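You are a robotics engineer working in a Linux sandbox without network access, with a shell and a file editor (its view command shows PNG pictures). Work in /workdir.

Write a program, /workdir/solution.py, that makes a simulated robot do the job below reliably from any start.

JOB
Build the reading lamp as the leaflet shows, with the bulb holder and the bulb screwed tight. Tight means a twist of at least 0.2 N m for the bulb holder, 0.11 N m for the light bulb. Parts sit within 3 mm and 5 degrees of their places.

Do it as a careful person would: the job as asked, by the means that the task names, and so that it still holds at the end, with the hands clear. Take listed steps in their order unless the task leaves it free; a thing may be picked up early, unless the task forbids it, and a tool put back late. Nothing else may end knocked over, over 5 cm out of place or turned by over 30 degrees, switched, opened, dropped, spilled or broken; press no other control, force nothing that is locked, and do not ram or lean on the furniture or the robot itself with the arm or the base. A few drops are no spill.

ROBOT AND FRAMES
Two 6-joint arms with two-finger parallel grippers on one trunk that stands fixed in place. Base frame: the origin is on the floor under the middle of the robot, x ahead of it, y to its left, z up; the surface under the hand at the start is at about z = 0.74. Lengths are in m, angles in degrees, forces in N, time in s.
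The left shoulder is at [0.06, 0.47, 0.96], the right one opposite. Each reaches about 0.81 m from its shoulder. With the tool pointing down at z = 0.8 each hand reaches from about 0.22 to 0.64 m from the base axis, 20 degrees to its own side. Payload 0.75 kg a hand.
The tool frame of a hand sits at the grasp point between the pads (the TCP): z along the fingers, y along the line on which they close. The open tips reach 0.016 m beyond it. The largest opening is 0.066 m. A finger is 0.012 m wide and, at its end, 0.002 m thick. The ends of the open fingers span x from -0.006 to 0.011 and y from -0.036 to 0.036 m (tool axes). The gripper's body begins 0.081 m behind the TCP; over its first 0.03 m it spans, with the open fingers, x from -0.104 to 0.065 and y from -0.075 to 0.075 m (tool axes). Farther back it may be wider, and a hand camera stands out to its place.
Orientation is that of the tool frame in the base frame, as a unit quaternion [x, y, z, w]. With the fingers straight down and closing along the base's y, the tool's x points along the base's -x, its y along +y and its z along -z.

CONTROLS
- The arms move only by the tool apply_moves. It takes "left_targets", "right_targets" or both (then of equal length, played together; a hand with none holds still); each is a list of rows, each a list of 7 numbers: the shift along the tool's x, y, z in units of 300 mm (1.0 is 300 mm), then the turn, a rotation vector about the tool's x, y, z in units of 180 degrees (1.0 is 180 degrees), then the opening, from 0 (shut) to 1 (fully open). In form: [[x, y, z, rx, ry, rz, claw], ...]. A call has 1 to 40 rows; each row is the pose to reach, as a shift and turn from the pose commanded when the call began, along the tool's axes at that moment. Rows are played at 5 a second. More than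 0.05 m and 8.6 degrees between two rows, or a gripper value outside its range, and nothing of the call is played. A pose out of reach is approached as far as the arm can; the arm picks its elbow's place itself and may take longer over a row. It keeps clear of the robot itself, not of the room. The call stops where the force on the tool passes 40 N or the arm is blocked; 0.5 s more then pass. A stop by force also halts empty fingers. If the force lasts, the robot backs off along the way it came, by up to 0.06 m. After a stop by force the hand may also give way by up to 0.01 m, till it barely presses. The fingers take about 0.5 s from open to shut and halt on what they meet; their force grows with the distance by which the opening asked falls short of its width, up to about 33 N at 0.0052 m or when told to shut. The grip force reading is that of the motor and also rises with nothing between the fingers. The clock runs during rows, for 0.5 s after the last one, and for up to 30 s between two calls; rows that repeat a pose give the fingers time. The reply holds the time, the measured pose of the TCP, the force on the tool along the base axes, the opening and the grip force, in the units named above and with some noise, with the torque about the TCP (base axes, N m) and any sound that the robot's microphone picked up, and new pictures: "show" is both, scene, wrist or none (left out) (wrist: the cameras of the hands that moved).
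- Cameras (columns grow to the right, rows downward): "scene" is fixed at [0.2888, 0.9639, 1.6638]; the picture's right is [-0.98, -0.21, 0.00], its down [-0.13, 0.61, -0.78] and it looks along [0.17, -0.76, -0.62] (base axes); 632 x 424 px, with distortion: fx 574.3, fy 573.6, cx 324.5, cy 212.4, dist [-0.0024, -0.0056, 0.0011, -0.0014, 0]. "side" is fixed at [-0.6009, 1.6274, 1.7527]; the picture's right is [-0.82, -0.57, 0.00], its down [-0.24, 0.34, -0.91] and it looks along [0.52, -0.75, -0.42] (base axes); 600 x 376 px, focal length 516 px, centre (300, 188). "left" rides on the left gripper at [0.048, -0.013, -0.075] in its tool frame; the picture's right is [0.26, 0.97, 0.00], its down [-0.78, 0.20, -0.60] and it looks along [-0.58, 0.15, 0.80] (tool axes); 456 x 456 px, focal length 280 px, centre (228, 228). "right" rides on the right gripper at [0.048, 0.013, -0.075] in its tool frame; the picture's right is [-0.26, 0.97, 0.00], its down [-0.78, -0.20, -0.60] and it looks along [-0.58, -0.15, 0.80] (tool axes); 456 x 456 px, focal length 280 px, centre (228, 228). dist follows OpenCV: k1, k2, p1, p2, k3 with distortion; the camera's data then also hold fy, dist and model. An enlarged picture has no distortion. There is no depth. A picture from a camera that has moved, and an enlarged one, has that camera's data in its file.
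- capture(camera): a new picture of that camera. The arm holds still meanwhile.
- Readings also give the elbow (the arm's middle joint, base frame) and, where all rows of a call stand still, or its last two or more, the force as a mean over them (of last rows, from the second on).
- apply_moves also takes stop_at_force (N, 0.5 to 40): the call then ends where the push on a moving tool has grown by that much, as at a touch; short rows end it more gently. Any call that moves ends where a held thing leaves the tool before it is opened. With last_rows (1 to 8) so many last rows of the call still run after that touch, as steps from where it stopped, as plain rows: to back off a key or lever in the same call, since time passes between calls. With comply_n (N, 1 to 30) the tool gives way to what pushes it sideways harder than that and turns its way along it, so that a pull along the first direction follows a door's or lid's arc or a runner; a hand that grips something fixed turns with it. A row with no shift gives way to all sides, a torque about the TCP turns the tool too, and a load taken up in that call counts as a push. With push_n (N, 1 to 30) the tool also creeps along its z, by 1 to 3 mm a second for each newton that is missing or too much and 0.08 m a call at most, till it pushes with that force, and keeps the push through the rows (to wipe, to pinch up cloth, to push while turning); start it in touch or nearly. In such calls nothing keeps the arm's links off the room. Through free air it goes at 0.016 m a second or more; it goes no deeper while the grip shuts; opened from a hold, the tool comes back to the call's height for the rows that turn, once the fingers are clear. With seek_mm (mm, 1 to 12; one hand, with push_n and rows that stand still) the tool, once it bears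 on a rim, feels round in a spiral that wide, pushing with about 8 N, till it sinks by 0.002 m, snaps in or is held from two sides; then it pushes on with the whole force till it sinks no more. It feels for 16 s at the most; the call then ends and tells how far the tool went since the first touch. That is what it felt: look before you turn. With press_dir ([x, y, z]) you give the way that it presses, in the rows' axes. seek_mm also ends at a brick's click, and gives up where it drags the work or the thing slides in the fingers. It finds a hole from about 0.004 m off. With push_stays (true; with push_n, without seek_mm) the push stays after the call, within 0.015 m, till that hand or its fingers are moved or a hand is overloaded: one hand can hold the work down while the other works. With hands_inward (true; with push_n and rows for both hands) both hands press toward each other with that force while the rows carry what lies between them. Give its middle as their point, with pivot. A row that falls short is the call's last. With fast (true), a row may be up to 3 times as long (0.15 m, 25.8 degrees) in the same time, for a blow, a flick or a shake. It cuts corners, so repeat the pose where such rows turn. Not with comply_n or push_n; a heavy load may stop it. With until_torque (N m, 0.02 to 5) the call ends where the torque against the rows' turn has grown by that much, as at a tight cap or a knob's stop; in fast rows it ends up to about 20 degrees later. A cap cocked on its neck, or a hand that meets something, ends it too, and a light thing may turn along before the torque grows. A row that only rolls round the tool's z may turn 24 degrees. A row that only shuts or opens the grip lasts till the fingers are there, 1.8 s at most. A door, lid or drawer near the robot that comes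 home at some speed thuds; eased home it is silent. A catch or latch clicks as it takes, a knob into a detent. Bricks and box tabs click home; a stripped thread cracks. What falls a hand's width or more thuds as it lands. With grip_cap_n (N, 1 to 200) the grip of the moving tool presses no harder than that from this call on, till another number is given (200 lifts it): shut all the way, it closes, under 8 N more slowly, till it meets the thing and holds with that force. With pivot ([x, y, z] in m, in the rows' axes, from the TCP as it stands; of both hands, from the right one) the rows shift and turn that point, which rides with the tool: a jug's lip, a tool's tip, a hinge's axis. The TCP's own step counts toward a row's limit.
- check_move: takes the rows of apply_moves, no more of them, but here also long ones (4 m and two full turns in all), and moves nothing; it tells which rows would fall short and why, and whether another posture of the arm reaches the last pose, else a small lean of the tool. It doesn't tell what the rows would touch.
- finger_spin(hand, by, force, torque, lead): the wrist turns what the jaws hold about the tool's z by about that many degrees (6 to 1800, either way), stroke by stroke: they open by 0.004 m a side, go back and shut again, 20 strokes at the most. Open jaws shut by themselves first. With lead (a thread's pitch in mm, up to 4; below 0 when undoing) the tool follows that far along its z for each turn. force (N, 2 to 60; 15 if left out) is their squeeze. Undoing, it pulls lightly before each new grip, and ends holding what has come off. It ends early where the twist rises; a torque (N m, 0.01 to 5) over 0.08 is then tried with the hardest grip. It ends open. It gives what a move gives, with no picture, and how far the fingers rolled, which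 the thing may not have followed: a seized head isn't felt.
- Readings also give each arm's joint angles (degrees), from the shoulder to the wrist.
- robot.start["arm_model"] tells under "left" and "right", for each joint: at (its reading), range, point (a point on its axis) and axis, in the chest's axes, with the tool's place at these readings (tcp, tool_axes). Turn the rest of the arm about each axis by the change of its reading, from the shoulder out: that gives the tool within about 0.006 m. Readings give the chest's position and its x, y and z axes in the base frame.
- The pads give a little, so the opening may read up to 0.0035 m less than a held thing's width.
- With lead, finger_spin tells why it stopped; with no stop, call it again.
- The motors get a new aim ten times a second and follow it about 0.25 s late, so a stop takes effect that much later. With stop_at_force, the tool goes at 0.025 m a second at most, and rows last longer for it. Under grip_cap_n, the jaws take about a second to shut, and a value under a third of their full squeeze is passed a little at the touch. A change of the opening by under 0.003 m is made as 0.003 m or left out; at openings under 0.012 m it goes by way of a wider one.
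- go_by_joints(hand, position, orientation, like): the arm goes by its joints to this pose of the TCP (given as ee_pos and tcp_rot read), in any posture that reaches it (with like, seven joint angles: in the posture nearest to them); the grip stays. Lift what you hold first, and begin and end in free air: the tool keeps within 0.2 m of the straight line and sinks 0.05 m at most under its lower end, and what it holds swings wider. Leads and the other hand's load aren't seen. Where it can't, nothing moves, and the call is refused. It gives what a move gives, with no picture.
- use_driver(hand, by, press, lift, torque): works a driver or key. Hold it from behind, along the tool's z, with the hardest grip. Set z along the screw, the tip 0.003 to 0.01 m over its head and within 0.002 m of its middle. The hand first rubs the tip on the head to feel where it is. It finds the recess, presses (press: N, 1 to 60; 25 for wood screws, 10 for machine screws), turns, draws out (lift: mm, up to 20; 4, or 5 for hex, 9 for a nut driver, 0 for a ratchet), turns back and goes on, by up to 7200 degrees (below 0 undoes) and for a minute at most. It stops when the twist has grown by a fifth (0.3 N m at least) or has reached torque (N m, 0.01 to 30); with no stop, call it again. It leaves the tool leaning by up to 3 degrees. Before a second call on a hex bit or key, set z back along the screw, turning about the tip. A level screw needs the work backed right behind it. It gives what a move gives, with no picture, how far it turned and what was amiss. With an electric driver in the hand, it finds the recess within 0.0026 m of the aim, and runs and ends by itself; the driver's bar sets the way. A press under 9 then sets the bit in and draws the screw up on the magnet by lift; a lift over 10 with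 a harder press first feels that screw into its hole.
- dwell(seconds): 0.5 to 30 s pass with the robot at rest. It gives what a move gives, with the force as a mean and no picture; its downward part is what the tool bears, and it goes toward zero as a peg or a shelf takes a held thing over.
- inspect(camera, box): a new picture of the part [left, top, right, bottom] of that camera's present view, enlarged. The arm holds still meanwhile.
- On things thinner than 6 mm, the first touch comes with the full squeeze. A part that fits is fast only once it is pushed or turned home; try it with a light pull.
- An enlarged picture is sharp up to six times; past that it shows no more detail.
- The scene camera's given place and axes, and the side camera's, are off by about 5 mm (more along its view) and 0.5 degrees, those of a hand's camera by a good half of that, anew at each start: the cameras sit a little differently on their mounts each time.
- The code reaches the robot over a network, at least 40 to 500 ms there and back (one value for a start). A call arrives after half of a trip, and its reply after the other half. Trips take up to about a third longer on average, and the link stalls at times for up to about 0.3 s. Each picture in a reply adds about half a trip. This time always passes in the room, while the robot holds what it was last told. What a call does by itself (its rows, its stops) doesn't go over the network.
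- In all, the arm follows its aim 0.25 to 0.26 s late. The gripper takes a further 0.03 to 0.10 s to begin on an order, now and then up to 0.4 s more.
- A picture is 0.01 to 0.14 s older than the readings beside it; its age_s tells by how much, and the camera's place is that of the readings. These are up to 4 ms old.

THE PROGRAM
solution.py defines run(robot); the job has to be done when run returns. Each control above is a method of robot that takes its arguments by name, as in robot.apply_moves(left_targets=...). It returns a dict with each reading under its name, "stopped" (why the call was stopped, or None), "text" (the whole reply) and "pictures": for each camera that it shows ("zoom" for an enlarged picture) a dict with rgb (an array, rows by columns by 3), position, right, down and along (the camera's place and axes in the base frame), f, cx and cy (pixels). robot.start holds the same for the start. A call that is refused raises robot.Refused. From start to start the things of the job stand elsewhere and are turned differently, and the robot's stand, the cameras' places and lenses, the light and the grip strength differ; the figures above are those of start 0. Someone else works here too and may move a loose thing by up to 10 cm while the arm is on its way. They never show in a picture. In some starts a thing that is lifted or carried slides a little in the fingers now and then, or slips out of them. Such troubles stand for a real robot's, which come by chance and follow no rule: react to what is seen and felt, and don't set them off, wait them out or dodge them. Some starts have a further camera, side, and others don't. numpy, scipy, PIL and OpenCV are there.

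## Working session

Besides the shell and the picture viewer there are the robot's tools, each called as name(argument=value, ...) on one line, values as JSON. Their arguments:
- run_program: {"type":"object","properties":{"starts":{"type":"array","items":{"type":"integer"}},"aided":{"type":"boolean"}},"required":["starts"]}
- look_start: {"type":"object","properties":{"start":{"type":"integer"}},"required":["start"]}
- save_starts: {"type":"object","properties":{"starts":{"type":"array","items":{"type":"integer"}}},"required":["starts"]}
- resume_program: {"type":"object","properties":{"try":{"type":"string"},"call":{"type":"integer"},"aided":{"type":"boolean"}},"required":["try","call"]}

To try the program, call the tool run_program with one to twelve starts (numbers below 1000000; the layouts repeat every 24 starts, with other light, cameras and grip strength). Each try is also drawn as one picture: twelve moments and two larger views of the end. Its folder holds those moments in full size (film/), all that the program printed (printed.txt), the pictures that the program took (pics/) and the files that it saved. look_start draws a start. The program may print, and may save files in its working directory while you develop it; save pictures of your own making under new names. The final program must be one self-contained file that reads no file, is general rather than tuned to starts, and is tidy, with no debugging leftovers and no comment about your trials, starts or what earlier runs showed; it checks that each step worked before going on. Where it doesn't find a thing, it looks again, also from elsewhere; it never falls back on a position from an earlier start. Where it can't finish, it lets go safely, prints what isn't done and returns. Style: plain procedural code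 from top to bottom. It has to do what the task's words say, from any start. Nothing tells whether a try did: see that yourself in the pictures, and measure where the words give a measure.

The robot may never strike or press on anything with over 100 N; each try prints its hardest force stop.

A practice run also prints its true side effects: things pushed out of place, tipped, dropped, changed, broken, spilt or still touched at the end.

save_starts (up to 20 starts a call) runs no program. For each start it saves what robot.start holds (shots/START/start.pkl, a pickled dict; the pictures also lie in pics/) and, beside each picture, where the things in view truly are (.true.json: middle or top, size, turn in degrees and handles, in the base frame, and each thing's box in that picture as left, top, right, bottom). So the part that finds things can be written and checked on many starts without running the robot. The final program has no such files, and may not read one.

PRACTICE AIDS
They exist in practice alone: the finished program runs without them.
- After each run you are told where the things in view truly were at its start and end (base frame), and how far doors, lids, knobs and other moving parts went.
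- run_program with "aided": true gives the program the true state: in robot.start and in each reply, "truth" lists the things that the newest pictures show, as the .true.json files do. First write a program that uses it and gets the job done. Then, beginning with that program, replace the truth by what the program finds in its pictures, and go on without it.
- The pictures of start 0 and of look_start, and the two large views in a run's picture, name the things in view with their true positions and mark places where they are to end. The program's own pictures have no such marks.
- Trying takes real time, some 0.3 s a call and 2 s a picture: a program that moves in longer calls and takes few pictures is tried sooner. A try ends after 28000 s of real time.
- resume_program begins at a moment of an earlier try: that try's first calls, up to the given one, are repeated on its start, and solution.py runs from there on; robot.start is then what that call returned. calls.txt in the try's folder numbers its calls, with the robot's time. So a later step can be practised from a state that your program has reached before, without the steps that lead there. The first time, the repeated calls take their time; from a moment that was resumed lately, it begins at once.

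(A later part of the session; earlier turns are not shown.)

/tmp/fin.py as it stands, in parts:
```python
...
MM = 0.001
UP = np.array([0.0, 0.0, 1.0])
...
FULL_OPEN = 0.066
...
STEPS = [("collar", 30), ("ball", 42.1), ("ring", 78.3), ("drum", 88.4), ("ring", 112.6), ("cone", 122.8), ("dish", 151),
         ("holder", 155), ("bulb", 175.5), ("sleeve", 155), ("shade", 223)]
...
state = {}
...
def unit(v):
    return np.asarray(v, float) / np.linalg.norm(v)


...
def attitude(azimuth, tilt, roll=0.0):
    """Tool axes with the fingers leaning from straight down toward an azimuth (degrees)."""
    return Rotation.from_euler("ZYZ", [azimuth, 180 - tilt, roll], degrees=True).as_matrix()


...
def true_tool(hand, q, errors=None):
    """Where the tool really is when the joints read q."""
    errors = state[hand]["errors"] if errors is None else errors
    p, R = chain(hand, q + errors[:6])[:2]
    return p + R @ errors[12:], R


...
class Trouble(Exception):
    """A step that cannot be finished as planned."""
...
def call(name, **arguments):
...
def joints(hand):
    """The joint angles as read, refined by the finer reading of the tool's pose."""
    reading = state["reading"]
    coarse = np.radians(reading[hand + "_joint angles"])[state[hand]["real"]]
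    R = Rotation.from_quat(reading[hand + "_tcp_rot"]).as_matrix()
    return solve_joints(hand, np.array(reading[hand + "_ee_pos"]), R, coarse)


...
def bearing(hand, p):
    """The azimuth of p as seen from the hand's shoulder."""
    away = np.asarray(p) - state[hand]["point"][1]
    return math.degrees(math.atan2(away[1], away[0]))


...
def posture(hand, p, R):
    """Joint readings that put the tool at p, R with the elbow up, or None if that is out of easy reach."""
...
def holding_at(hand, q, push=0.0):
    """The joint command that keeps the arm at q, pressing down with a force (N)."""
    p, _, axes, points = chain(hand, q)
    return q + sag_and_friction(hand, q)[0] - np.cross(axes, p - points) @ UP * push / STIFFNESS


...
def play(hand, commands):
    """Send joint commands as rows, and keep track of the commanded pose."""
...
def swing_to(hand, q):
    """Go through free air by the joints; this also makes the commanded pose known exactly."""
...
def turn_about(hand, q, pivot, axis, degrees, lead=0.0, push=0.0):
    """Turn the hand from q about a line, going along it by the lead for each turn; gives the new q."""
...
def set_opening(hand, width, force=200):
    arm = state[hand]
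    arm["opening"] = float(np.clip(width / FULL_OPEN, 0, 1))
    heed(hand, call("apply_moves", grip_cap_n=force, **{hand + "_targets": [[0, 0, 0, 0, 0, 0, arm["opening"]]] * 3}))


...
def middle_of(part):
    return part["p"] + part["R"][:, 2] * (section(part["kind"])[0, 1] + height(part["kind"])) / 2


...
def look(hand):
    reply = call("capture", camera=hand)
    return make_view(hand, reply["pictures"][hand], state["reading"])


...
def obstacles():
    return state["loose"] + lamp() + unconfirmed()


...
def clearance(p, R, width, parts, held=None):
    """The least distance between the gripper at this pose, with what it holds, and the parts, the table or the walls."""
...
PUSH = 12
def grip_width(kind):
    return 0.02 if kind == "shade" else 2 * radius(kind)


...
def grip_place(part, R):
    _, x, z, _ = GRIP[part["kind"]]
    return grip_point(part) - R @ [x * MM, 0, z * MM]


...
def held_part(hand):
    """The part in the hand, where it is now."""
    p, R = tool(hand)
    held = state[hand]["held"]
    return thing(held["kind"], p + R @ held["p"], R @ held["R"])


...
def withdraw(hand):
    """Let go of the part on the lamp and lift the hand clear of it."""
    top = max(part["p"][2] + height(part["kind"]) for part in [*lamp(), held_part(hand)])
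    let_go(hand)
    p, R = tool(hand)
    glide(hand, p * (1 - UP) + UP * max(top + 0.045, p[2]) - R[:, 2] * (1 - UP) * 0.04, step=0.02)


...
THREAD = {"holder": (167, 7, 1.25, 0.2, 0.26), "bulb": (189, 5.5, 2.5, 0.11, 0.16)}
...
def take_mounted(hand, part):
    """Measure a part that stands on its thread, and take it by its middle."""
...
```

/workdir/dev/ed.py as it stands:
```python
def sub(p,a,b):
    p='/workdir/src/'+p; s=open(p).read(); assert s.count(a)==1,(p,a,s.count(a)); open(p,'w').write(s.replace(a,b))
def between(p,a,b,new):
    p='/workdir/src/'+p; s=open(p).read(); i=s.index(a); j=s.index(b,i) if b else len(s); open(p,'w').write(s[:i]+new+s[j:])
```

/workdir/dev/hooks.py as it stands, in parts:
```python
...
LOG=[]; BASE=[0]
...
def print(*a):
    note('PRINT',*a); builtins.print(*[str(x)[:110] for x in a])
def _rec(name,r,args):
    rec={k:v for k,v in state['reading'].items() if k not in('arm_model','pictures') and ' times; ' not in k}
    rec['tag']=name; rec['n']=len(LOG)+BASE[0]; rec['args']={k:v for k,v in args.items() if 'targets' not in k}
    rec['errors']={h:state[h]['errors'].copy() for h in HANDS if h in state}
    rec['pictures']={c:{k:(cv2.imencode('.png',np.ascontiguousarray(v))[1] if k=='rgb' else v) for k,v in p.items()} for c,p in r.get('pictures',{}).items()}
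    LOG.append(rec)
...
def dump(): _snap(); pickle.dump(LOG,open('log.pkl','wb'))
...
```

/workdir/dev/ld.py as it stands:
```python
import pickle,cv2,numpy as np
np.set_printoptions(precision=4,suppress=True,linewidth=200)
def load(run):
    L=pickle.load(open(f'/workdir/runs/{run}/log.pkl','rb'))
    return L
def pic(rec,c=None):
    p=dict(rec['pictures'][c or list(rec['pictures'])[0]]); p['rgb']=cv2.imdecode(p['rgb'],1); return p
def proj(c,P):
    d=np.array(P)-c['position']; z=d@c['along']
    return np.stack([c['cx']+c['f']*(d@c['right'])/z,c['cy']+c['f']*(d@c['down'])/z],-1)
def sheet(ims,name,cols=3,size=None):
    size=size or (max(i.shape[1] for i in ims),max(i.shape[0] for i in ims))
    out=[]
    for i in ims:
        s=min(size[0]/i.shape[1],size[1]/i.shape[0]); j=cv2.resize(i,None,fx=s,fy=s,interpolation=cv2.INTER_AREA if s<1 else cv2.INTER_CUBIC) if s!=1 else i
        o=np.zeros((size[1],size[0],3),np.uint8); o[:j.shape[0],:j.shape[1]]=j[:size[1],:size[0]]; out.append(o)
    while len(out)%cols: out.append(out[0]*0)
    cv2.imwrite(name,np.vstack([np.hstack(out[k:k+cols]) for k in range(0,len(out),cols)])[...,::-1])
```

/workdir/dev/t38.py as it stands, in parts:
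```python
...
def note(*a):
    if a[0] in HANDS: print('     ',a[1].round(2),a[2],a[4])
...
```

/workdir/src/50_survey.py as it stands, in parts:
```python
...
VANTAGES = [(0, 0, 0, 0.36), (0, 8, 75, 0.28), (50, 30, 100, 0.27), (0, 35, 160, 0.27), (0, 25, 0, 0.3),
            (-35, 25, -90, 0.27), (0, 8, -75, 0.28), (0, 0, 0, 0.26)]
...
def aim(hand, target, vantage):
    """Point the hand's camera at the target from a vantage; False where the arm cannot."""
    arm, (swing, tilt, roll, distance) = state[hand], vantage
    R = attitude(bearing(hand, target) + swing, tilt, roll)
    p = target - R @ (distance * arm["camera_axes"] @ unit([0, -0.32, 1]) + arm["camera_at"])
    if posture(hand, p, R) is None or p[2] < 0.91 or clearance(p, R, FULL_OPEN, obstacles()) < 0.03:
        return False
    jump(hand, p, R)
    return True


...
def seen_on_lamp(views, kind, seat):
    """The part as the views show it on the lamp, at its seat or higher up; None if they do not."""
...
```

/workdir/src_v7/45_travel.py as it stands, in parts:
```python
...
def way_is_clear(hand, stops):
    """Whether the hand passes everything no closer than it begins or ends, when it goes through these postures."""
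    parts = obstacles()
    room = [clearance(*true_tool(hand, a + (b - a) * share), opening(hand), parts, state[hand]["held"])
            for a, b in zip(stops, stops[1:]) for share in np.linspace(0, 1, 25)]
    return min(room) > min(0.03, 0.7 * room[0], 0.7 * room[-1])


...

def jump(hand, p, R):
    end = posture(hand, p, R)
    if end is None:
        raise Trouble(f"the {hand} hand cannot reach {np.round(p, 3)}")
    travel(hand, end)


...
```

run_program(starts=[125,136,137,138,139], aided=true)

```text
start 125: the program ran to its end; ended at 1190 s after 783 calls; force stops 0; side effects: lamp bulb is still touched; picture: runs/047_start125/film.png
truly, at the start (base frame, m): lamp foot middle [0.553, -0.064, 0.823], turned -89.0 degrees; brass collar middle [0.568, 0.174, 0.752], turned -1.0 degrees; cherry ball middle [0.669, 0.262, 0.764], turned -1.0 degrees; brass ring middle [0.468, 0.176, 0.751], turned -1.0 degrees; marble drum middle [0.668, 0.172, 0.758], turned -1.0 degrees; brass ring middle [0.569, 0.264, 0.751], turned -1.0 degrees; cherry cone middle [0.469, 0.266, 0.76], turned -1.0 degrees; brass dish middle [0.453, -0.317, 0.753], turned 2.0 degrees; opal sleeve middle [0.533, -0.314, 0.794], turned 2.0 degrees; lamp shade middle [0.648, -0.361, 0.775], turned 2.0 degrees; bulb holder middle [0.532, -0.415, 0.763], turned 2.0 degrees; light bulb middle [0.467, -0.417, 0.779], turned 2.0 degrees; grey bead tray middle [0.568, 0.219, 0.747], turned -91.0 degrees; grey shade tray middle [0.57, -0.363, 0.752], turned -88.0 degrees; divider middle [0.385, 0.543, 0.784], turned -90.0 degrees; spindle middle [0.495, 0.54, 0.796], turned 0.0 degrees
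truly, at the end (base frame, m): lamp foot middle [0.307, -0.099, 0.823], turned -71.0 degrees; brass collar middle [0.306, -0.099, 0.776], turned -41.0 degrees; cherry ball middle [0.307, -0.099, 0.8], turned -51.0 degrees; brass ring middle [0.307, -0.099, 0.823], turned -28.0 degrees; marble drum middle [0.307, -0.099, 0.84], turned -38.0 degrees; brass ring middle [0.307, -0.099, 0.858], turned -44.0 degrees; cherry cone middle [0.307, -0.099, 0.877], turned -33.0 degrees; brass dish middle [0.307, -0.099, 0.898], turned 47.0 degrees; opal sleeve middle [0.533, -0.314, 0.794], turned 2.0 degrees; lamp shade middle [0.648, -0.361, 0.775], turned 2.0 degrees; bulb holder middle [0.306, -0.099, 0.912], turned 41.0 degrees; light bulb middle [0.306, -0.1, 0.945], turned 157.0 degrees; divider middle [0.385, 0.543, 0.784], turned -90.0 degrees; divider middle [0.385, 0.591, 0.784], turned -90.0 degrees; spindle middle [0.495, 0.54, 0.796], turned 0.0 degrees; divider middle [0.385, 0.639, 0.784], turned -90.0 degrees

start 136: the program ran to its end; ended at 713 s after 215 calls; force stops 0; side effects: none; picture: runs/047_start136/film.png
truly, at the start (base frame, m): lamp foot middle [0.555, -0.066, 0.823], turned -68.0 degrees; brass collar middle [0.558, 0.197, 0.752], turned 7.0 degrees; cherry ball middle [0.647, 0.298, 0.764], turned 7.0 degrees; brass ring middle [0.459, 0.185, 0.751], turned 7.0 degrees; marble drum middle [0.657, 0.209, 0.758], turned 7.0 degrees; brass ring middle [0.548, 0.286, 0.751], turned 7.0 degrees; cherry cone middle [0.448, 0.275, 0.76], turned 7.0 degrees; brass dish middle [0.449, -0.296, 0.753], turned 5.0 degrees; opal sleeve middle [0.529, -0.289, 0.794], turned 5.0 degrees; lamp shade middle [0.646, -0.33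, 0.775], turned 5.0 degrees; bulb holder middle [0.532, -0.389, 0.763], turned 5.0 degrees; light bulb middle [0.467, -0.395, 0.779], turned 5.0 degrees; grey bead tray middle [0.553, 0.242, 0.747], turned -83.0 degrees; grey shade tray middle [0.568, -0.336, 0.752], turned -85.0 degrees
truly, at the end (base frame, m): lamp foot middle [0.292, -0.088, 0.823], turned -45.0 degrees; brass collar middle [0.292, -0.088, 0.776], turned -31.0 degrees; cherry ball middle [0.619, 0.31, 0.764], turned 7.0 degrees; brass ring middle [0.459, 0.185, 0.751], turned 7.0 degrees; marble drum middle [0.657, 0.209, 0.759], turned 7.0 degrees; brass ring middle [0.548, 0.286, 0.751], turned 7.0 degrees; cherry cone middle [0.448, 0.275, 0.76], turned 7.0 degrees; brass dish middle [0.449, -0.296, 0.753], turned 5.0 degrees; opal sleeve middle [0.529, -0.289, 0.794], turned 5.0 degrees; lamp shade middle [0.646, -0.33, 0.775], turned 5.0 degrees; bulb holder middle [0.532, -0.389, 0.763], turned 5.0 degrees; light bulb middle [0.467, -0.395, 0.779], turned 5.0 degrees; divider middle [0.385, 0.543, 0.784], turned -90.0 degrees; brass finial middle [0.275, 0.53, 0.754], turned 0.0 degrees; divider middle [0.385, 0.591, 0.784], turned -90.0 degrees; brass finial middle [0.275, 0.58, 0.754], turned 0.0 degrees
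Looking again, as the ball is no longer where it was seen.
Looking again, as the left hand has no clear way.
Looking again, as the left hand has no clear way.
Looking again, as the left hand has no clear way.
Looking again, as the left hand has no clear way.
Looking again, as the left hand has no clear way.
Looking again, as the left hand has no clear way.
Looking again, as the left hand has no clear way.
Looking again, as the left hand has no clear way.
Looking again, as the left hand has no clear way.
Stopped, as the ball could not be put in its place. Not done: ball, ring, drum, ring, cone, dish, holder, bulb

start 137: the program ran to its end; ended at 1546 s after 817 calls; force stops 0; side effects: lamp bulb is still touched; picture: runs/047_start137/film.png
truly, at the start (base frame, m): lamp foot middle [0.549, -0.069, 0.823], turned -56.0 degrees; brass collar middle [0.57, 0.198, 0.752], turned 0.0 degrees; cherry ball middle [0.67, 0.287, 0.764], turned 0.0 degrees; brass ring middle [0.47, 0.198, 0.751], turned 0.0 degrees; marble drum middle [0.67, 0.197, 0.758], turned 0.0 degrees; brass ring middle [0.57, 0.288, 0.751], turned 0.0 degrees; cherry cone middle [0.47, 0.288, 0.76], turned 0.0 degrees; brass dish middle [0.451, -0.315, 0.753], turned 3.0 degrees; opal sleeve middle [0.531, -0.31, 0.794], turned 3.0 degrees; lamp shade middle [0.647, -0.353, 0.775], turned 3.0 degrees; bulb holder middle [0.532, -0.41, 0.763], turned 3.0 degrees; light bulb middle [0.467, -0.414, 0.779], turned 3.0 degrees; grey bead tray middle [0.57, 0.243, 0.747], turned -90.0 degrees; grey shade tray middle [0.569, -0.358, 0.752], turned -87.0 degrees
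truly, at the end (base frame, m): lamp foot middle [0.291, -0.091, 0.823], turned -31.0 degrees; brass collar middle [0.29, -0.091, 0.776], turned -37.0 degrees; cherry ball middle [0.291, -0.09, 0.8], turned -54.0 degrees; brass ring middle [0.291, -0.09, 0.823], turned -27.0 degrees; marble drum middle [0.291, -0.09, 0.84], turned -44.0 degrees; brass ring middle [0.29, -0.09, 0.858], turned -45.0 degrees; cherry cone middle [0.29, -0.09, 0.877], turned -42.0 degrees; brass dish middle [0.291, -0.091, 0.898], turned 26.0 degrees; opal sleeve middle [0.531, -0.31, 0.794], turned 3.0 degrees; lamp shade middle [0.647, -0.353, 0.775], turned 3.0 degrees; bulb holder middle [0.291, -0.091, 0.912], turned 51.0 degrees; light bulb middle [0.29, -0.091, 0.945], turned 153.0 degrees; divider middle [0.385, 0.543, 0.784], turned -90.0 degrees; brass finial middle [0.275, 0.53, 0.754], turned 0.0 degrees; divider middle [0.385, 0.591, 0.784], turned -90.0 degrees; spindle middle [0.495, 0.54, 0.796], turned 0.0 degrees
Looking again, as the ball has swung in the fingers.

start 138: the program ran to its end; ended at 1769 s after 934 calls; force stops 0; side effects: lamp bulb is still touched; picture: runs/047_start138/film.png
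truly, at the start (base frame, m): lamp foot middle [0.548, -0.047, 0.823], turned -119.0 degrees; brass collar middle [0.572, 0.21, 0.752], turned -5.0 degrees; cherry ball middle [0.679, 0.291, 0.764], turned -5.0 degrees; brass ring middle [0.472, 0.218, 0.751], turned -5.0 degrees; marble drum middle [0.671, 0.201, 0.758], turned -5.0 degrees; brass ring middle [0.579, 0.299, 0.751], turned -5.0 degrees; cherry cone middle [0.479, 0.307, 0.76], turned -5.0 degrees; brass dish middle [0.462, -0.297, 0.753], turned -4.0 degrees; opal sleeve middle [0.542, -0.302, 0.794], turned -4.0 degrees; lamp shade middle [0.652, -0.359, 0.775], turned -4.0 degrees; bulb holder middle [0.531, -0.401, 0.763], turned -4.0 degrees; light bulb middle [0.466, -0.397, 0.779], turned -4.0 degrees; grey bead tray middle [0.575, 0.254, 0.747], turned -95.0 degrees
truly, at the end (base frame, m): lamp foot middle [0.287, -0.089, 0.823], turned -100.0 degrees; brass collar middle [0.286, -0.089, 0.776], turned -40.0 degrees; cherry ball middle [0.287, -0.089, 0.8], turned -49.0 degrees; brass ring middle [0.287, -0.089, 0.823], turned -34.0 degrees; marble drum middle [0.287, -0.089, 0.84], turned -39.0 degrees; brass ring middle [0.287, -0.089, 0.858], turned -41.0 degrees; cherry cone middle [0.287, -0.089, 0.877], turned -34.0 degrees; brass dish middle [0.287, -0.089, 0.898], turned 57.0 degrees; opal sleeve middle [0.542, -0.302, 0.794], turned -4.0 degrees; lamp shade middle [0.299, -0.341, 0.769], turned 14.0 degrees; bulb holder middle [0.287, -0.089, 0.912], turned 58.0 degrees; light bulb middle [0.287, -0.089, 0.945], turned 151.0 degrees; divider middle [0.385, 0.543, 0.784], turned -90.0 degrees; brass finial middle [0.275, 0.53, 0.754], turned 0.0 degrees; divider middle [0.385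, 0.591, 0.784], turned -90.0 degrees; spindle middle [0.495, 0.54, 0.796], turned 0.0 degrees
Looking again, as the holder is no longer where it was seen.
Looking again, as the shade stood in the way of the holder.
Looking again, as the right arm stopped in row 2 (right hand): the held thing left the tool; the commanded pos

start 139: the program ran to its end; ended at 1556 s after 824 calls; force stops 0; side effects: lamp bulb is still touched; picture: runs/047_start139/film.png
truly, at the start (base frame, m): lamp foot middle [0.552, -0.027, 0.823], turned -89.0 degrees; brass collar middle [0.544, 0.189, 0.752], turned -1.0 degrees; cherry ball middle [0.645, 0.278, 0.764], turned -1.0 degrees; brass ring middle [0.444, 0.19, 0.751], turned -1.0 degrees; marble drum middle [0.644, 0.188, 0.758], turned -1.0 degrees; brass ring middle [0.545, 0.279, 0.751], turned -1.0 degrees; cherry cone middle [0.445, 0.28, 0.76], turned -1.0 degrees; brass dish middle [0.455, -0.3, 0.753], turned 0.0 degrees; opal sleeve middle [0.535, -0.3, 0.794], turned 0.0 degrees; lamp shade middle [0.648, -0.35, 0.775], turned 0.0 degrees; bulb holder middle [0.53, -0.4, 0.763], turned 0.0 degrees; light bulb middle [0.465, -0.4, 0.779], turned 0.0 degrees; grey bead tray middle [0.545, 0.234, 0.747], turned -91.0 degrees
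truly, at the end (base frame, m): lamp foot middle [0.292, -0.102, 0.823], turned -72.0 degrees; brass collar middle [0.292, -0.102, 0.776], turned -43.0 degrees; cherry ball middle [0.292, -0.102, 0.8], turned -51.0 degrees; brass ring middle [0.292, -0.102, 0.823], turned -31.0 degrees; marble drum middle [0.292, -0.101, 0.84], turned -48.0 degrees; brass ring middle [0.292, -0.101, 0.858], turned -44.0 degrees; cherry cone middle [0.292, -0.102, 0.877], turned -38.0 degrees; brass dish middle [0.292, -0.101, 0.898], turned 43.0 degrees; opal sleeve middle [0.535, -0.3, 0.794], turned 0.0 degrees; lamp shade middle [0.648, -0.35, 0.775], turned 0.0 degrees; bulb holder middle [0.292, -0.102, 0.912], turned 38.0 degrees; light bulb middle [0.292, -0.102, 0.945], turned 83.0 degrees; divider middle [0.385, 0.543, 0.784], turned -90.0 degrees; brass finial middle [0.275, 0.53, 0.754], turned 0.0 degrees; divider middle [0.385, 0.591, 0.784], turned -90.0 degrees; brass finial middle [0.275, 0.58, 0.754], turned 0.0 degrees
```

```bash
cd /workdir; grep -h UNDO runs/047_start*/notes.txt | sed 's/  */ /g' | cut -c1-250; grep -A40 "===== ball" runs/047_start136/notes.txt | cut -c1-230 | head -30; echo; grep -A22 "===== ball" runs/047_start137/notes.txt | cut -c1-200
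```

```text
 #562 UNDO holder tightened to 0.295 base -0.1 [ 0.21 0.29 0.25 0.31 0.27 0.23 0.23 0.14 0.2 0.14 0.09 0.21 0.14 0.14 0.09 0.06 0.02 0. 0.03 0.03 0.04 0.03 0.03 -0.05 -0.03 -0.02 0.01 0.05 -0.05 -0.02 0.01 0.03 -0.01
 #782 UNDO bulb tightened to 0.345 base -0.11 [ 0.13 0.15 0.11 0.12 0.13 0.08 0.08 0.16 0.11 0.12 0.14 0.14 0.05 0.05 0. 0.01 -0.04 -0.03 -0.02 -0.04 -0.02 -0.02 -0.01 0.01 -0.02 0.02 -0.01 -0.01 0.06 0. 0.04 -0.01 0.
 #602 UNDO holder tightened to 0.26 base -0.07 [ 0.22 0.22 0.24 0.26 0.23 0.21 0.24 0.2 0.19 0.16 0.13 0.15 0.17 0.09 0.03 0.09 -0.01 0.02 0.04 0.09 0.15 0.07 0.04 -0.01 0.08 0.02 0.02 0.02 0. 0. -0.01 0.01 0.
 #816 UNDO bulb tightened to 0.17 base -0.055 [ 0.16 0.16 0.2 0.16 0.18 0.14 0.2 0.16 0.18 0.14 0.15 0.1 0.11 0.03 0.02 -0.02 0.02 0.03 -0.02 0.02 0.05 -0. 0. 0.02 -0.06 0.02 -0. -0.02 -0. 0.08 -0.02 0.02 -0.04
 #718 UNDO holder tightened to 0.29 base -0.06 [ 0.24 0.3 0.3 0.31 0.26 0.26 0.2 0.23 0.22 0.19 0.2 0.16 0.16 0.12 0.08 0.09 0.1 0.03 0.04 0.03 0.04 0.07 0.02 0.01 -0.03 0.06 0.03 0.02 -0.03 0.01 -0.04 0. -0.01
 #933 UNDO bulb tightened to 0.19 base -0.06 [ 0.14 0.12 0.13 0.15 0.11 0.14 0.16 0.12 0.11 0.15 0.11 0.17 0.1 0.11 0.05 0.08 0.01 0.03 0.03 0.04 0.01 0.06 0.01 0.03 0.04 -0.01 -0.01 0.03 0.03 0.03 -0.02 0.01 -0.01
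 #580 UNDO holder tightened to 0.265 base -0.09 [ 0.21 0.14 0.14 0.15 0.11 0.08 0.1 0.09 0.08 0.1 0.06 0.14 0.08 0.01 0.07 0.06 0.04 0.04 0.01 -0.01 0. 0.05 -0.02 0.02 0.03 0.02 0.03 0. 0. 0. -0.02 0.06 -0.04
 #823 UNDO bulb tightened to 0.175 base -0.075 [ 0.18 0.21 0.16 0.18 0.24 0.13 0.2 0.14 0.22 0.12 0.18 0.1 0.1 0.06 0.07 0.06 0.01 0.01 0.02 0. 0. 0.01 0.07 0.06 -0.01 0. -0.03 0.01 0.04 0.02 0.05 0. -0.01
  #126 ===== ball
  #132 refit ball 0.6923 [0.6486 0.2926 0.7453] [ 0.0009  0.0007 -0.0007] [ 0. -0.  1.]
  #134 refit ball 0.1337 [0.6349 0.3046 0.7482] [-0.0136  0.012   0.0029] [ 0. -0.  1.]
  #134 PRINT Looking again, as the ball is no longer where it was seen.
  #140 lost 0.5854 [0.619  0.3045 0.7672] [-0.1927  0.9766  0.0953]
  #143 PRINT Looking again, as the left hand has no clear way.
  #148 found ball [0.6486 0.2926 0.7453] [0.6205 0.3032 0.746 ] 0.6355
  #148 lost 0.5149 [0.6197 0.304  0.7661] [-0.1882  0.9728  0.1349]
  #151 PRINT Looking again, as the left hand has no clear way.
  #156 lost 0.6188 [0.621  0.3036 0.7622] [-0.1739 -0.9832  0.0551]
  #159 PRINT Looking again, as the left hand has no clear way.
  #164 lost 0.5927 [0.6213 0.3038 0.7615] [-0.1492 -0.988   0.0397]
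  #167 PRINT Looking again, as the left hand has no clear way.
  #172 lost 0.5877 [0.6209 0.3039 0.7614] [-0.168  -0.9841  0.0571]
  #175 PRINT Looking again, as the left hand has no clear way.
  #180 lost 0.5745 [0.6209 0.3043 0.7623] [-0.2011 -0.9794  0.0196]
  #183 PRINT Looking again, as the left hand has no clear way.
  #188 lost 0.6056 [0.6211 0.3038 0.7621] [-0.1696 -0.9811  0.0935]
  #191 PRINT Looking again, as the left hand has no clear way.
  #196 lost 0.6009 [0.6206 0.3031 0.7627] [-0.2115 -0.9605  0.1811]
  #199 PRINT Looking again, as the left hand has no clear way.
  #204 lost 0.5565 [0.6206 0.3043 0.7624] [-0.18   -0.9825  0.0477]
  #207 PRINT Looking again, as the left hand has no clear way.
  #207 PRINT Stopped, as the ball could not be put in its place. Not done: ball, ring, drum, ring, cone, dish, holder, bulb, sleeve, shade.

  #122 ===== ball
  #128 refit ball 0.6912 [0.6655 0.2875 0.7459] [-0.0001 -0.     -0.0001] [ 0. -0.  1.]
  #130 refit ball 0.6519 [0.6652 0.2878 0.7464] [-0.0004  0.0003  0.0005] [ 0. -0.  1.]
  #142 held ball 0.6326 [-0.001   0.0012  0.    ] tilt [ 2.2747 -0.389 ] 0.0413
  #146 held ball 0.7031 [-0.0009 -0.     -0.0004] tilt [ 1.7843 -1.7578] 0.0413
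  #146 lamp [0.8456858396530151, 0.8456858396530151] [ 0.0006 -0.0013 -0.0015]
  #148 held ball 0.6118 [-0.0026  0.0052  0.0013] tilt [  7.7042 -17.048 ] 0.0413
  #148 lamp [ 0.2876 -0.0893  0.9048] [ 0.0822 -0.2328]
  #148 PRINT Looking again, as the ball has swung in the fingers.
  #153 lamp found [ 0.2885 -0.087   0.7364]
  #156 lamp found [ 0.2888 -0.0857  0.7373]
  #158 upright 52.2581 52 [[46. 39. 92.  1. -5.  2.]
 [46. 51. 72.  1. 26.  2.]]
  #169 refit ball 0.6901 [0.491  0.0176 0.74  ] [ 0.001  -0.0024  0.    ] [ 0. -0.  1.]
  #171 refit ball 0.6898 [0.491  0.0177 0.7403] [0.     0.     0.0003] [ 0. -0.  1.]
  #182 held ball 0.7152 [0.001  0.0005 0.0002] tilt [ 0.3544 -0.5695] 0.0413
  #186 held ball 0.6991 [-0.0005 -0.0001 -0.0003] tilt [ 0.8627 -1.2448] 0.0413
  #186 lamp [0.8708389401435852, 0.8708845376968384] [-0.0007 -0.0023 -0.0012]
  #188 held ball 0.633 [0.0004 0.0003 0.0003] tilt [-0.2567  0.0863] 0.0413
  #188 lamp [ 0.2876 -0.0886  0.9048] [0.0871 0.0726]
  #190 held ball 0.648 [-0.0002 -0.0004 -0.0005] tilt [0.2629 0.1175] 0.0413
  #190 lamp [ 0.2876 -0.0888  0.9048] [ 0.109  -0.2341]
  #197 in 0.0161 0.013
```

```bash
cd /workdir && for s in 139 125; do echo == $s; grep -E "stroke|screwed|TRUE|UNDO|PRINT" runs/047_start$s/notes.txt | sed 's/  */ /g; s/.centre.: //; s/.name.: //; s/, .tilt.*//' | grep -B7 -A5 UNDO | cut -c1-170; done
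```

```text
== 139
 #478 stroke [-0.06 0.02 0.04 -0.02 0.02 -0.02 0.02 -0.02 0.02 0.04 -0.02 -0.01 0.04 0. 0. 0.02 0.04] 0.0 [-0.0026 0.0021 -0.0005]
 #504 stroke [-0.02 -0.02 0.02 0.04 0. 0. 0. 0.04 0.02 0. 0.02 0.04 0.04 0.04 -0.02 0.02 0. ] 0.0 [-0.0022 0.0014 -0.0008]
 #529 stroke [ 0. -0.02 0.02 0. 0.02 0. 0.05 0.11 0.05 0.14 0.14 0.08 0.11 0.1 0.2 0.26 0.31] 0.0007 [-0.0028 -0.0007 -0.0015]
 #530 screwed holder 0.265 0.035 0.1538
 #535 TRUE {'bulb holder', [0.296, -0.097, 0.912], 'yaw': 45.0
 #535 TRUE {'lamp foot', [0.296, -0.097, 0.823], 'yaw': -72.0
 #535 TRUE {'bulb holder', [0.296, -0.097, 0.912], 'yaw': 45.0
 #580 UNDO holder tightened to 0.265 base -0.09 [ 0.21 0.14 0.14 0.15 0.11 0.08 0.1 0.09 0.08 0.1 0.06 0.14 0.08 0.01 0.07 0.06 0.04 0.04 0.01 -0.01 0. 0.05 -0.02 0.02 0.
 #581 TRUE {'bulb holder', [0.295, -0.098, 0.912], 'yaw': 159.0
 #581 TRUE {'lamp foot', [0.295, -0.098, 0.823], 'yaw': -72.0
 #581 TRUE {'bulb holder', [0.295, -0.098, 0.912], 'yaw': 159.0
 #595 stroke [-0.01 0.02 0. -0.02 0.02 0.04 0.16 0.16 0.18 0.31 0.18 0.18 0.31 0.42] 0.0007 [-0.0003 -0.0021 -0.0016]
 #596 screwed holder 0.315 0.035 0.1533
--
 #732 stroke [-0.04 -0.05 0. 0.04 0.02 0.04 0.04 0.04 0.02 0.02 -0.02 0.02 0. -0.02 -0.04 -0.04] 0.0 [-0.0034 0.0022 -0.0011]
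 #757 stroke [ 0.02 -0.01 -0.01 -0.01 -0.02 -0.02 0.04 0.04 0.02 0. 0.04 -0.02 0. -0.02 0. -0.06 -0.02] 0.0 [-0.0021 0.002 -0.0004]
 #773 stroke [-0.06 -0.04 0. -0.01 0.1 0.14 0.16 0.18 0.2 ] 0.0003 [-0.0014 -0.0006 -0.0011]
 #774 screwed bulb 0.175 0.035 0.1715
 #779 TRUE {'light bulb', [0.293, -0.102, 0.945], 'yaw': -30.0
 #779 TRUE {'lamp foot', [0.293, -0.102, 0.823], 'yaw': -72.0
 #779 TRUE {'bulb holder', [0.293, -0.102, 0.912], 'yaw': 29.0
 #823 UNDO bulb tightened to 0.175 base -0.075 [ 0.18 0.21 0.16 0.18 0.24 0.13 0.2 0.14 0.22 0.12 0.18 0.1 0.1 0.06 0.07 0.06 0.01 0.01 0.02 0. 0. 0.01 0.07 0.06 -0.01 0.
 #824 TRUE {'light bulb', [0.292, -0.102, 0.945], 'yaw': 83.0
 #824 TRUE {'lamp foot', [0.292, -0.102, 0.823], 'yaw': -72.0
 #824 TRUE {'bulb holder', [0.292, -0.102, 0.912], 'yaw': 38.0
== 125
 #462 stroke [ 0.01 0.06 0.02 0.04 0.02 0.01 0.02 0.02 0.01 0.02 -0.02 0.01 0.06 0.04 0.02 -0. ] 0.0 [-0.002 0.0013 -0.0002]
 #487 stroke [-0.04 -0.02 0.02 -0. 0.04 0.04 0.06 0.01 -0.02 0.04 0.06 0.02 0.01 0.04 0.02 -0.02] 0.0 [-0.0021 0.0023 -0.0003]
 #514 stroke [ 0.01 0.04 0.02 0.02 0.02 0.04 0.02 0.04 -0.02 0.06 0.12 0.18 0.18 0.2 0.24 0.3 0.34] -0.0 [-0.0024 0. -0.0003]
 #515 screwed holder 0.295 0.015 0.1553
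 #520 TRUE {'bulb holder', [0.306, -0.099, 0.912], 'yaw': 41.0
 #520 TRUE {'lamp foot', [0.306, -0.099, 0.823], 'yaw': -71.0
 #520 TRUE {'bulb holder', [0.306, -0.099, 0.912], 'yaw': 41.0
 #562 UNDO holder tightened to 0.295 base -0.1 [ 0.21 0.29 0.25 0.31 0.27 0.23 0.23 0.14 0.2 0.14 0.09 0.21 0.14 0.14 0.09 0.06 0.02 0. 0.03 0.03 0.04 0.03 0.03 -0.05 -0.
 #563 TRUE {'bulb holder', [0.307, -0.099, 0.912], 'yaw': 159.0
 #563 TRUE {'lamp foot', [0.307, -0.099, 0.823], 'yaw': -71.0
 #563 TRUE {'bulb holder', [0.307, -0.099, 0.912], 'yaw': 159.0
 #574 stroke [ 0.01 -0. -0.04 -0.08 -0. 0.06 0.1 0.22 0.2 0.27 0.34] 0.0003 [-0.0007 -0.0014 0.0001]
 #575 screwed holder 0.275 0.015 0.1561
--
 #690 stroke [ 0.02 0.1 -0. -0. 0.1 0.06 0.01 0.04 0.04 0.02 0.04 -0.02 0.01 -0.02 0.04 -0. 0.04 0.02 0.01] 0.0 [-0.0023 0.0024 -0.0002]
 #716 stroke [ 0.02 0.06 0.01 0.02 0.04 0.06 0.02 0.02 0.02 -0. 0.04 0.01 0.04 -0.02 0.02 0.02] 0.0 [-0.0018 0.0023 -0.0001]
 #731 stroke [0.02 0.12 0.14 0.34 0.36] 0.0003 [-0.0001 -0.0002 -0.0002]
 #732 screwed bulb 0.345 0.015 0.1763
 #737 TRUE {'light bulb', [0.307, -0.099, 0.945], 'yaw': 42.0
 #737 TRUE {'lamp foot', [0.307, -0.099, 0.823], 'yaw': -71.0
 #737 TRUE {'bulb holder', [0.307, -0.099, 0.912], 'yaw': 34.0
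 #782 UNDO bulb tightened to 0.345 base -0.11 [ 0.13 0.15 0.11 0.12 0.13 0.08 0.08 0.16 0.11 0.12 0.14 0.14 0.05 0.05 0. 0.01 -0.04 -0.03 -0.02 -0.04 -0.02 -0.02 -0.01 0.
 #783 TRUE {'light bulb', [0.306, -0.1, 0.945], 'yaw': 156.0
 #783 TRUE {'lamp foot', [0.307, -0.099, 0.823], 'yaw': -71.0
 #783 TRUE {'bulb holder', [0.307, -0.099, 0.912], 'yaw': 41.0
```

```bash
cd /workdir/dev && cat > t59.py <<'E'
from vz import *
L=load('047_start136'); state['solids']={}
r=[x for x in L if x['n']==143][0]; state.update(r['state']); state['reading']=r
hand='left'; arm=state[hand]; target=np.array([0.619,0.3045,0.7672]); q0=joints(hand)
print([ (x['n'],x['tag']) for x in L if 134<=x['n']<=146]); print(np.degrees(q0).round())
for v in VANTAGES[::-1]:
    swing,tilt,roll,distance=v
    R = attitude(bearing(hand, target) + swing, tilt, roll)
    p = target - R @ (distance * arm["camera_axes"] @ unit([0, -0.32, 1]) + arm["camera_at"])
    q=posture(hand,p,R)
    if q is None: print(v,None); continue
    print(v,np.degrees(q).round(),np.array([clearance(*true_tool(hand,q0+(q-q0)*s),.066,obstacles()) for s in np.linspace(0,1,9)]).round(3))
E
python3 t59.py
```

```text
[(134, 'inspect'), (135, 'apply_moves'), (136, 'apply_moves'), (137, 'apply_moves'), (138, 'go_by_joints'), (139, 'dwell'), (140, 'capture'), (141, 'go_by_joints'), (142, 'dwell'), (143, 'inspect'), (144, 'apply_moves'), (145, 'apply_moves'), (146, 'go_by_joints')]
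[16. 42. 46.  3. 91.  0.]
(0, 0, 0, 0.26) [16. 43. 46.  3. 91. -0.] [0.06  0.06  0.059 0.059 0.059 0.059 0.059 0.059 0.059]
(0, 8, -75, 0.28) [19. 37. 54.  3. 81. 79.] [0.06  0.068 0.071 0.053 0.038 0.026 0.017 0.021 0.049]
(-35, 25, -90, 0.27) [ 7. 20. 90. 24. 53. 36.] [ 0.06   0.058  0.054  0.037  0.011 -0.013 -0.016  0.013  0.02 ]
(0, 25, 0, 0.3) [ 17.   7. 108.   2.  40.   2.] [0.06  0.061 0.06  0.062 0.062 0.062 0.062 0.061 0.062]
(0, 35, 160, 0.27) [  12.   13.  105.    7.   28. -167.] [0.06  0.046 0.035 0.043 0.055 0.05  0.048 0.044 0.055]
(50, 30, 100, 0.27) [ 31.  23.  90. -29.  59. -20.] [0.06  0.065 0.071 0.074 0.078 0.085 0.09  0.094 0.104]
(0, 8, 75, 0.28) [ 11.  33.  63.   4.  77. -80.] [0.06  0.051 0.039 0.032 0.022 0.02  0.021 0.024 0.026]
(0, 0, 0, 0.36) [ 17.  36.  41.   3. 104.   1.] [0.06  0.062 0.063 0.063 0.063 0.063 0.063 0.066 0.067]
```

```bash
cd /workdir/dev && python3 - <<'E'
from ed import *
between('45_travel.py','    return min(room) > min(0.03','def jump(','''    return min(room) > min(0.03, *(gap - 0.3 * abs(gap) for gap in (room[0], room[-1])))


def high_above(hand, q, share=1.0):
    """A posture well above everything, on the same bearing as q and at most this share as far out."""
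    p, R = true_tool(hand, q)
    shoulder = state[hand]["point"][1] * (1 - UP)
    for reach in share * np.array([1, 0.9, 0.8, 0.7, 0.6]):
        high = posture(hand, shoulder + (p * (1 - UP) - shoulder) * reach + UP * max(p[2], 1.12), R)
        if high is not None:
            return high
    return q


def route(hand, end):
    """The postures that lead to this one through free air, by way of higher and nearer ones where need be; or None."""
    start = joints(hand)
    (up, over), drawn_in = ([high_above(hand, q, share) for q in (start, end)] for share in (1.0, 0.7))
    ways = ([end], [up, end], [over, end], [up, over, end], [*drawn_in, end], [up, *drawn_in, over, end])
    return next((stops for stops in ways if way_is_clear(hand, [start, *stops])), None)


def travel(hand, end):
    stops = route(hand, end)
    if stops is None:
        raise Trouble(f"the {hand} hand has no clear way")
    for q in stops:
        swing_to(hand, q)
    call("dwell", seconds=0.5)  # pictures lag the readings, so let the arm come to rest


''')
sub('50_survey.py','''    if posture(hand, p, R) is None or p[2] < 0.91 or clearance(p, R, FULL_OPEN, obstacles()) < 0.03:
        return False
    jump(hand, p, R)
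''','''    q = posture(hand, p, R)
    if q is None or p[2] < 0.91 or clearance(p, R, FULL_OPEN, obstacles()) < 0.03 or route(hand, q) is None:
        return False
    travel(hand, q)
''')
E
cat >> t59.py <<'E'
for v in VANTAGES[::-1]:
    swing,tilt,roll,distance=v
    R = attitude(bearing(hand, target) + swing, tilt, roll)
    p = target - R @ (distance * arm["camera_axes"] @ unit([0, -0.32, 1]) + arm["camera_at"])
    import time; t=time.time(); r=route(hand,posture(hand,p,R)); print(v,r and len(r),round(time.time()-t,2))
E
python3 t59.py | tail -8
cat > e34.py <<'E'
# twist reading against the true angle: on to the end of the thread, back, and tight again
_tighten=tighten
def yaws():
    call('capture',camera='right'); T={t['name']:t for t in state['reading']['truth']}
    return [T[k]['yaw'] if k in T else np.nan for k in ('lamp foot','brass dish','bulb holder','light bulb')]
def sweep(hand,kind,step,stop,tag):
    q,pivot,axis=joints(hand),middle_of(held_part(hand)),-state['foot']['R'][:,2]; rows=[]
    base=np.median(state[hand]['moments'][:30])
    for i in range(30):
        q=turn_about(hand,q,pivot,axis,step,THREAD[kind][2]*MM,PUSH); S=state['reading']
        row=[np.degrees(joints(hand)[5]),S[hand+'_moment'][2]-base,S[hand+'_wrist_force'][2]]
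        rows.append(row+yaws())
        if stop(np.array(rows)[:,1]): break
    note('SWEEP',kind,tag,[[round(float(x),2) for x in r] for r in rows])
def again(hand,kind,roll):
    seat=dict(STEPS)[kind]*MM; part=seen_on_lamp([look(hand)],kind,seat)
    R=attitude(bearing(hand,part['p']),0,roll)
    set_opening(hand,grip_width(kind)+0.024); jump(hand,grip_place(part,R)+UP*0.06,R); take_mounted(hand,part)
def tighten(hand):
    kind=state[hand]['held']['kind']
    _tighten(hand); note('FIRST',kind,state['twist'][kind],yaws())
    again(hand,kind,0); note('gripped',yaws())
    sweep(hand,kind,-5,lambda m:len(m)>=13,'undo')
    sweep(hand,kind,5,lambda m:len(m)>=19 or (len(m)>3 and min(m[-3:])>(0.42 if kind=='holder' else 0.28)),'on')
    play(hand,[holding_at(hand,joints(hand))]*2); withdraw(hand); note('released',yaws())
    again(hand,kind,0)
    sweep(hand,kind,-5,lambda m:len(m)>=13,'undo')
    state['twist'][kind]=0.0; _tighten(hand); note('SECOND',kind,state['twist'][kind],yaws())
    if kind=='bulb': raise SystemExit
_run=run
def run(robot):
    try:
        state['reading']=dict(robot.start); _rec('start',robot.start,{}); LOG[0]['start']=dict(robot.start)
        _run(robot)
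    except SystemExit: pass
    except Exception: traceback.print_exc()
    finally: dump()
E
./mk.sh e34.py
```

```text
(0, 0, 0, 0.26) 1 0.05
(0, 8, -75, 0.28) 3 0.37
(-35, 25, -90, 0.27) 3 0.37
(0, 25, 0, 0.3) 1 0.04
(0, 35, 160, 0.27) 1 0.04
(50, 30, 100, 0.27) 1 0.04
(0, 8, 75, 0.28) 1 0.04
(0, 0, 0, 0.36) 1 0.04
```

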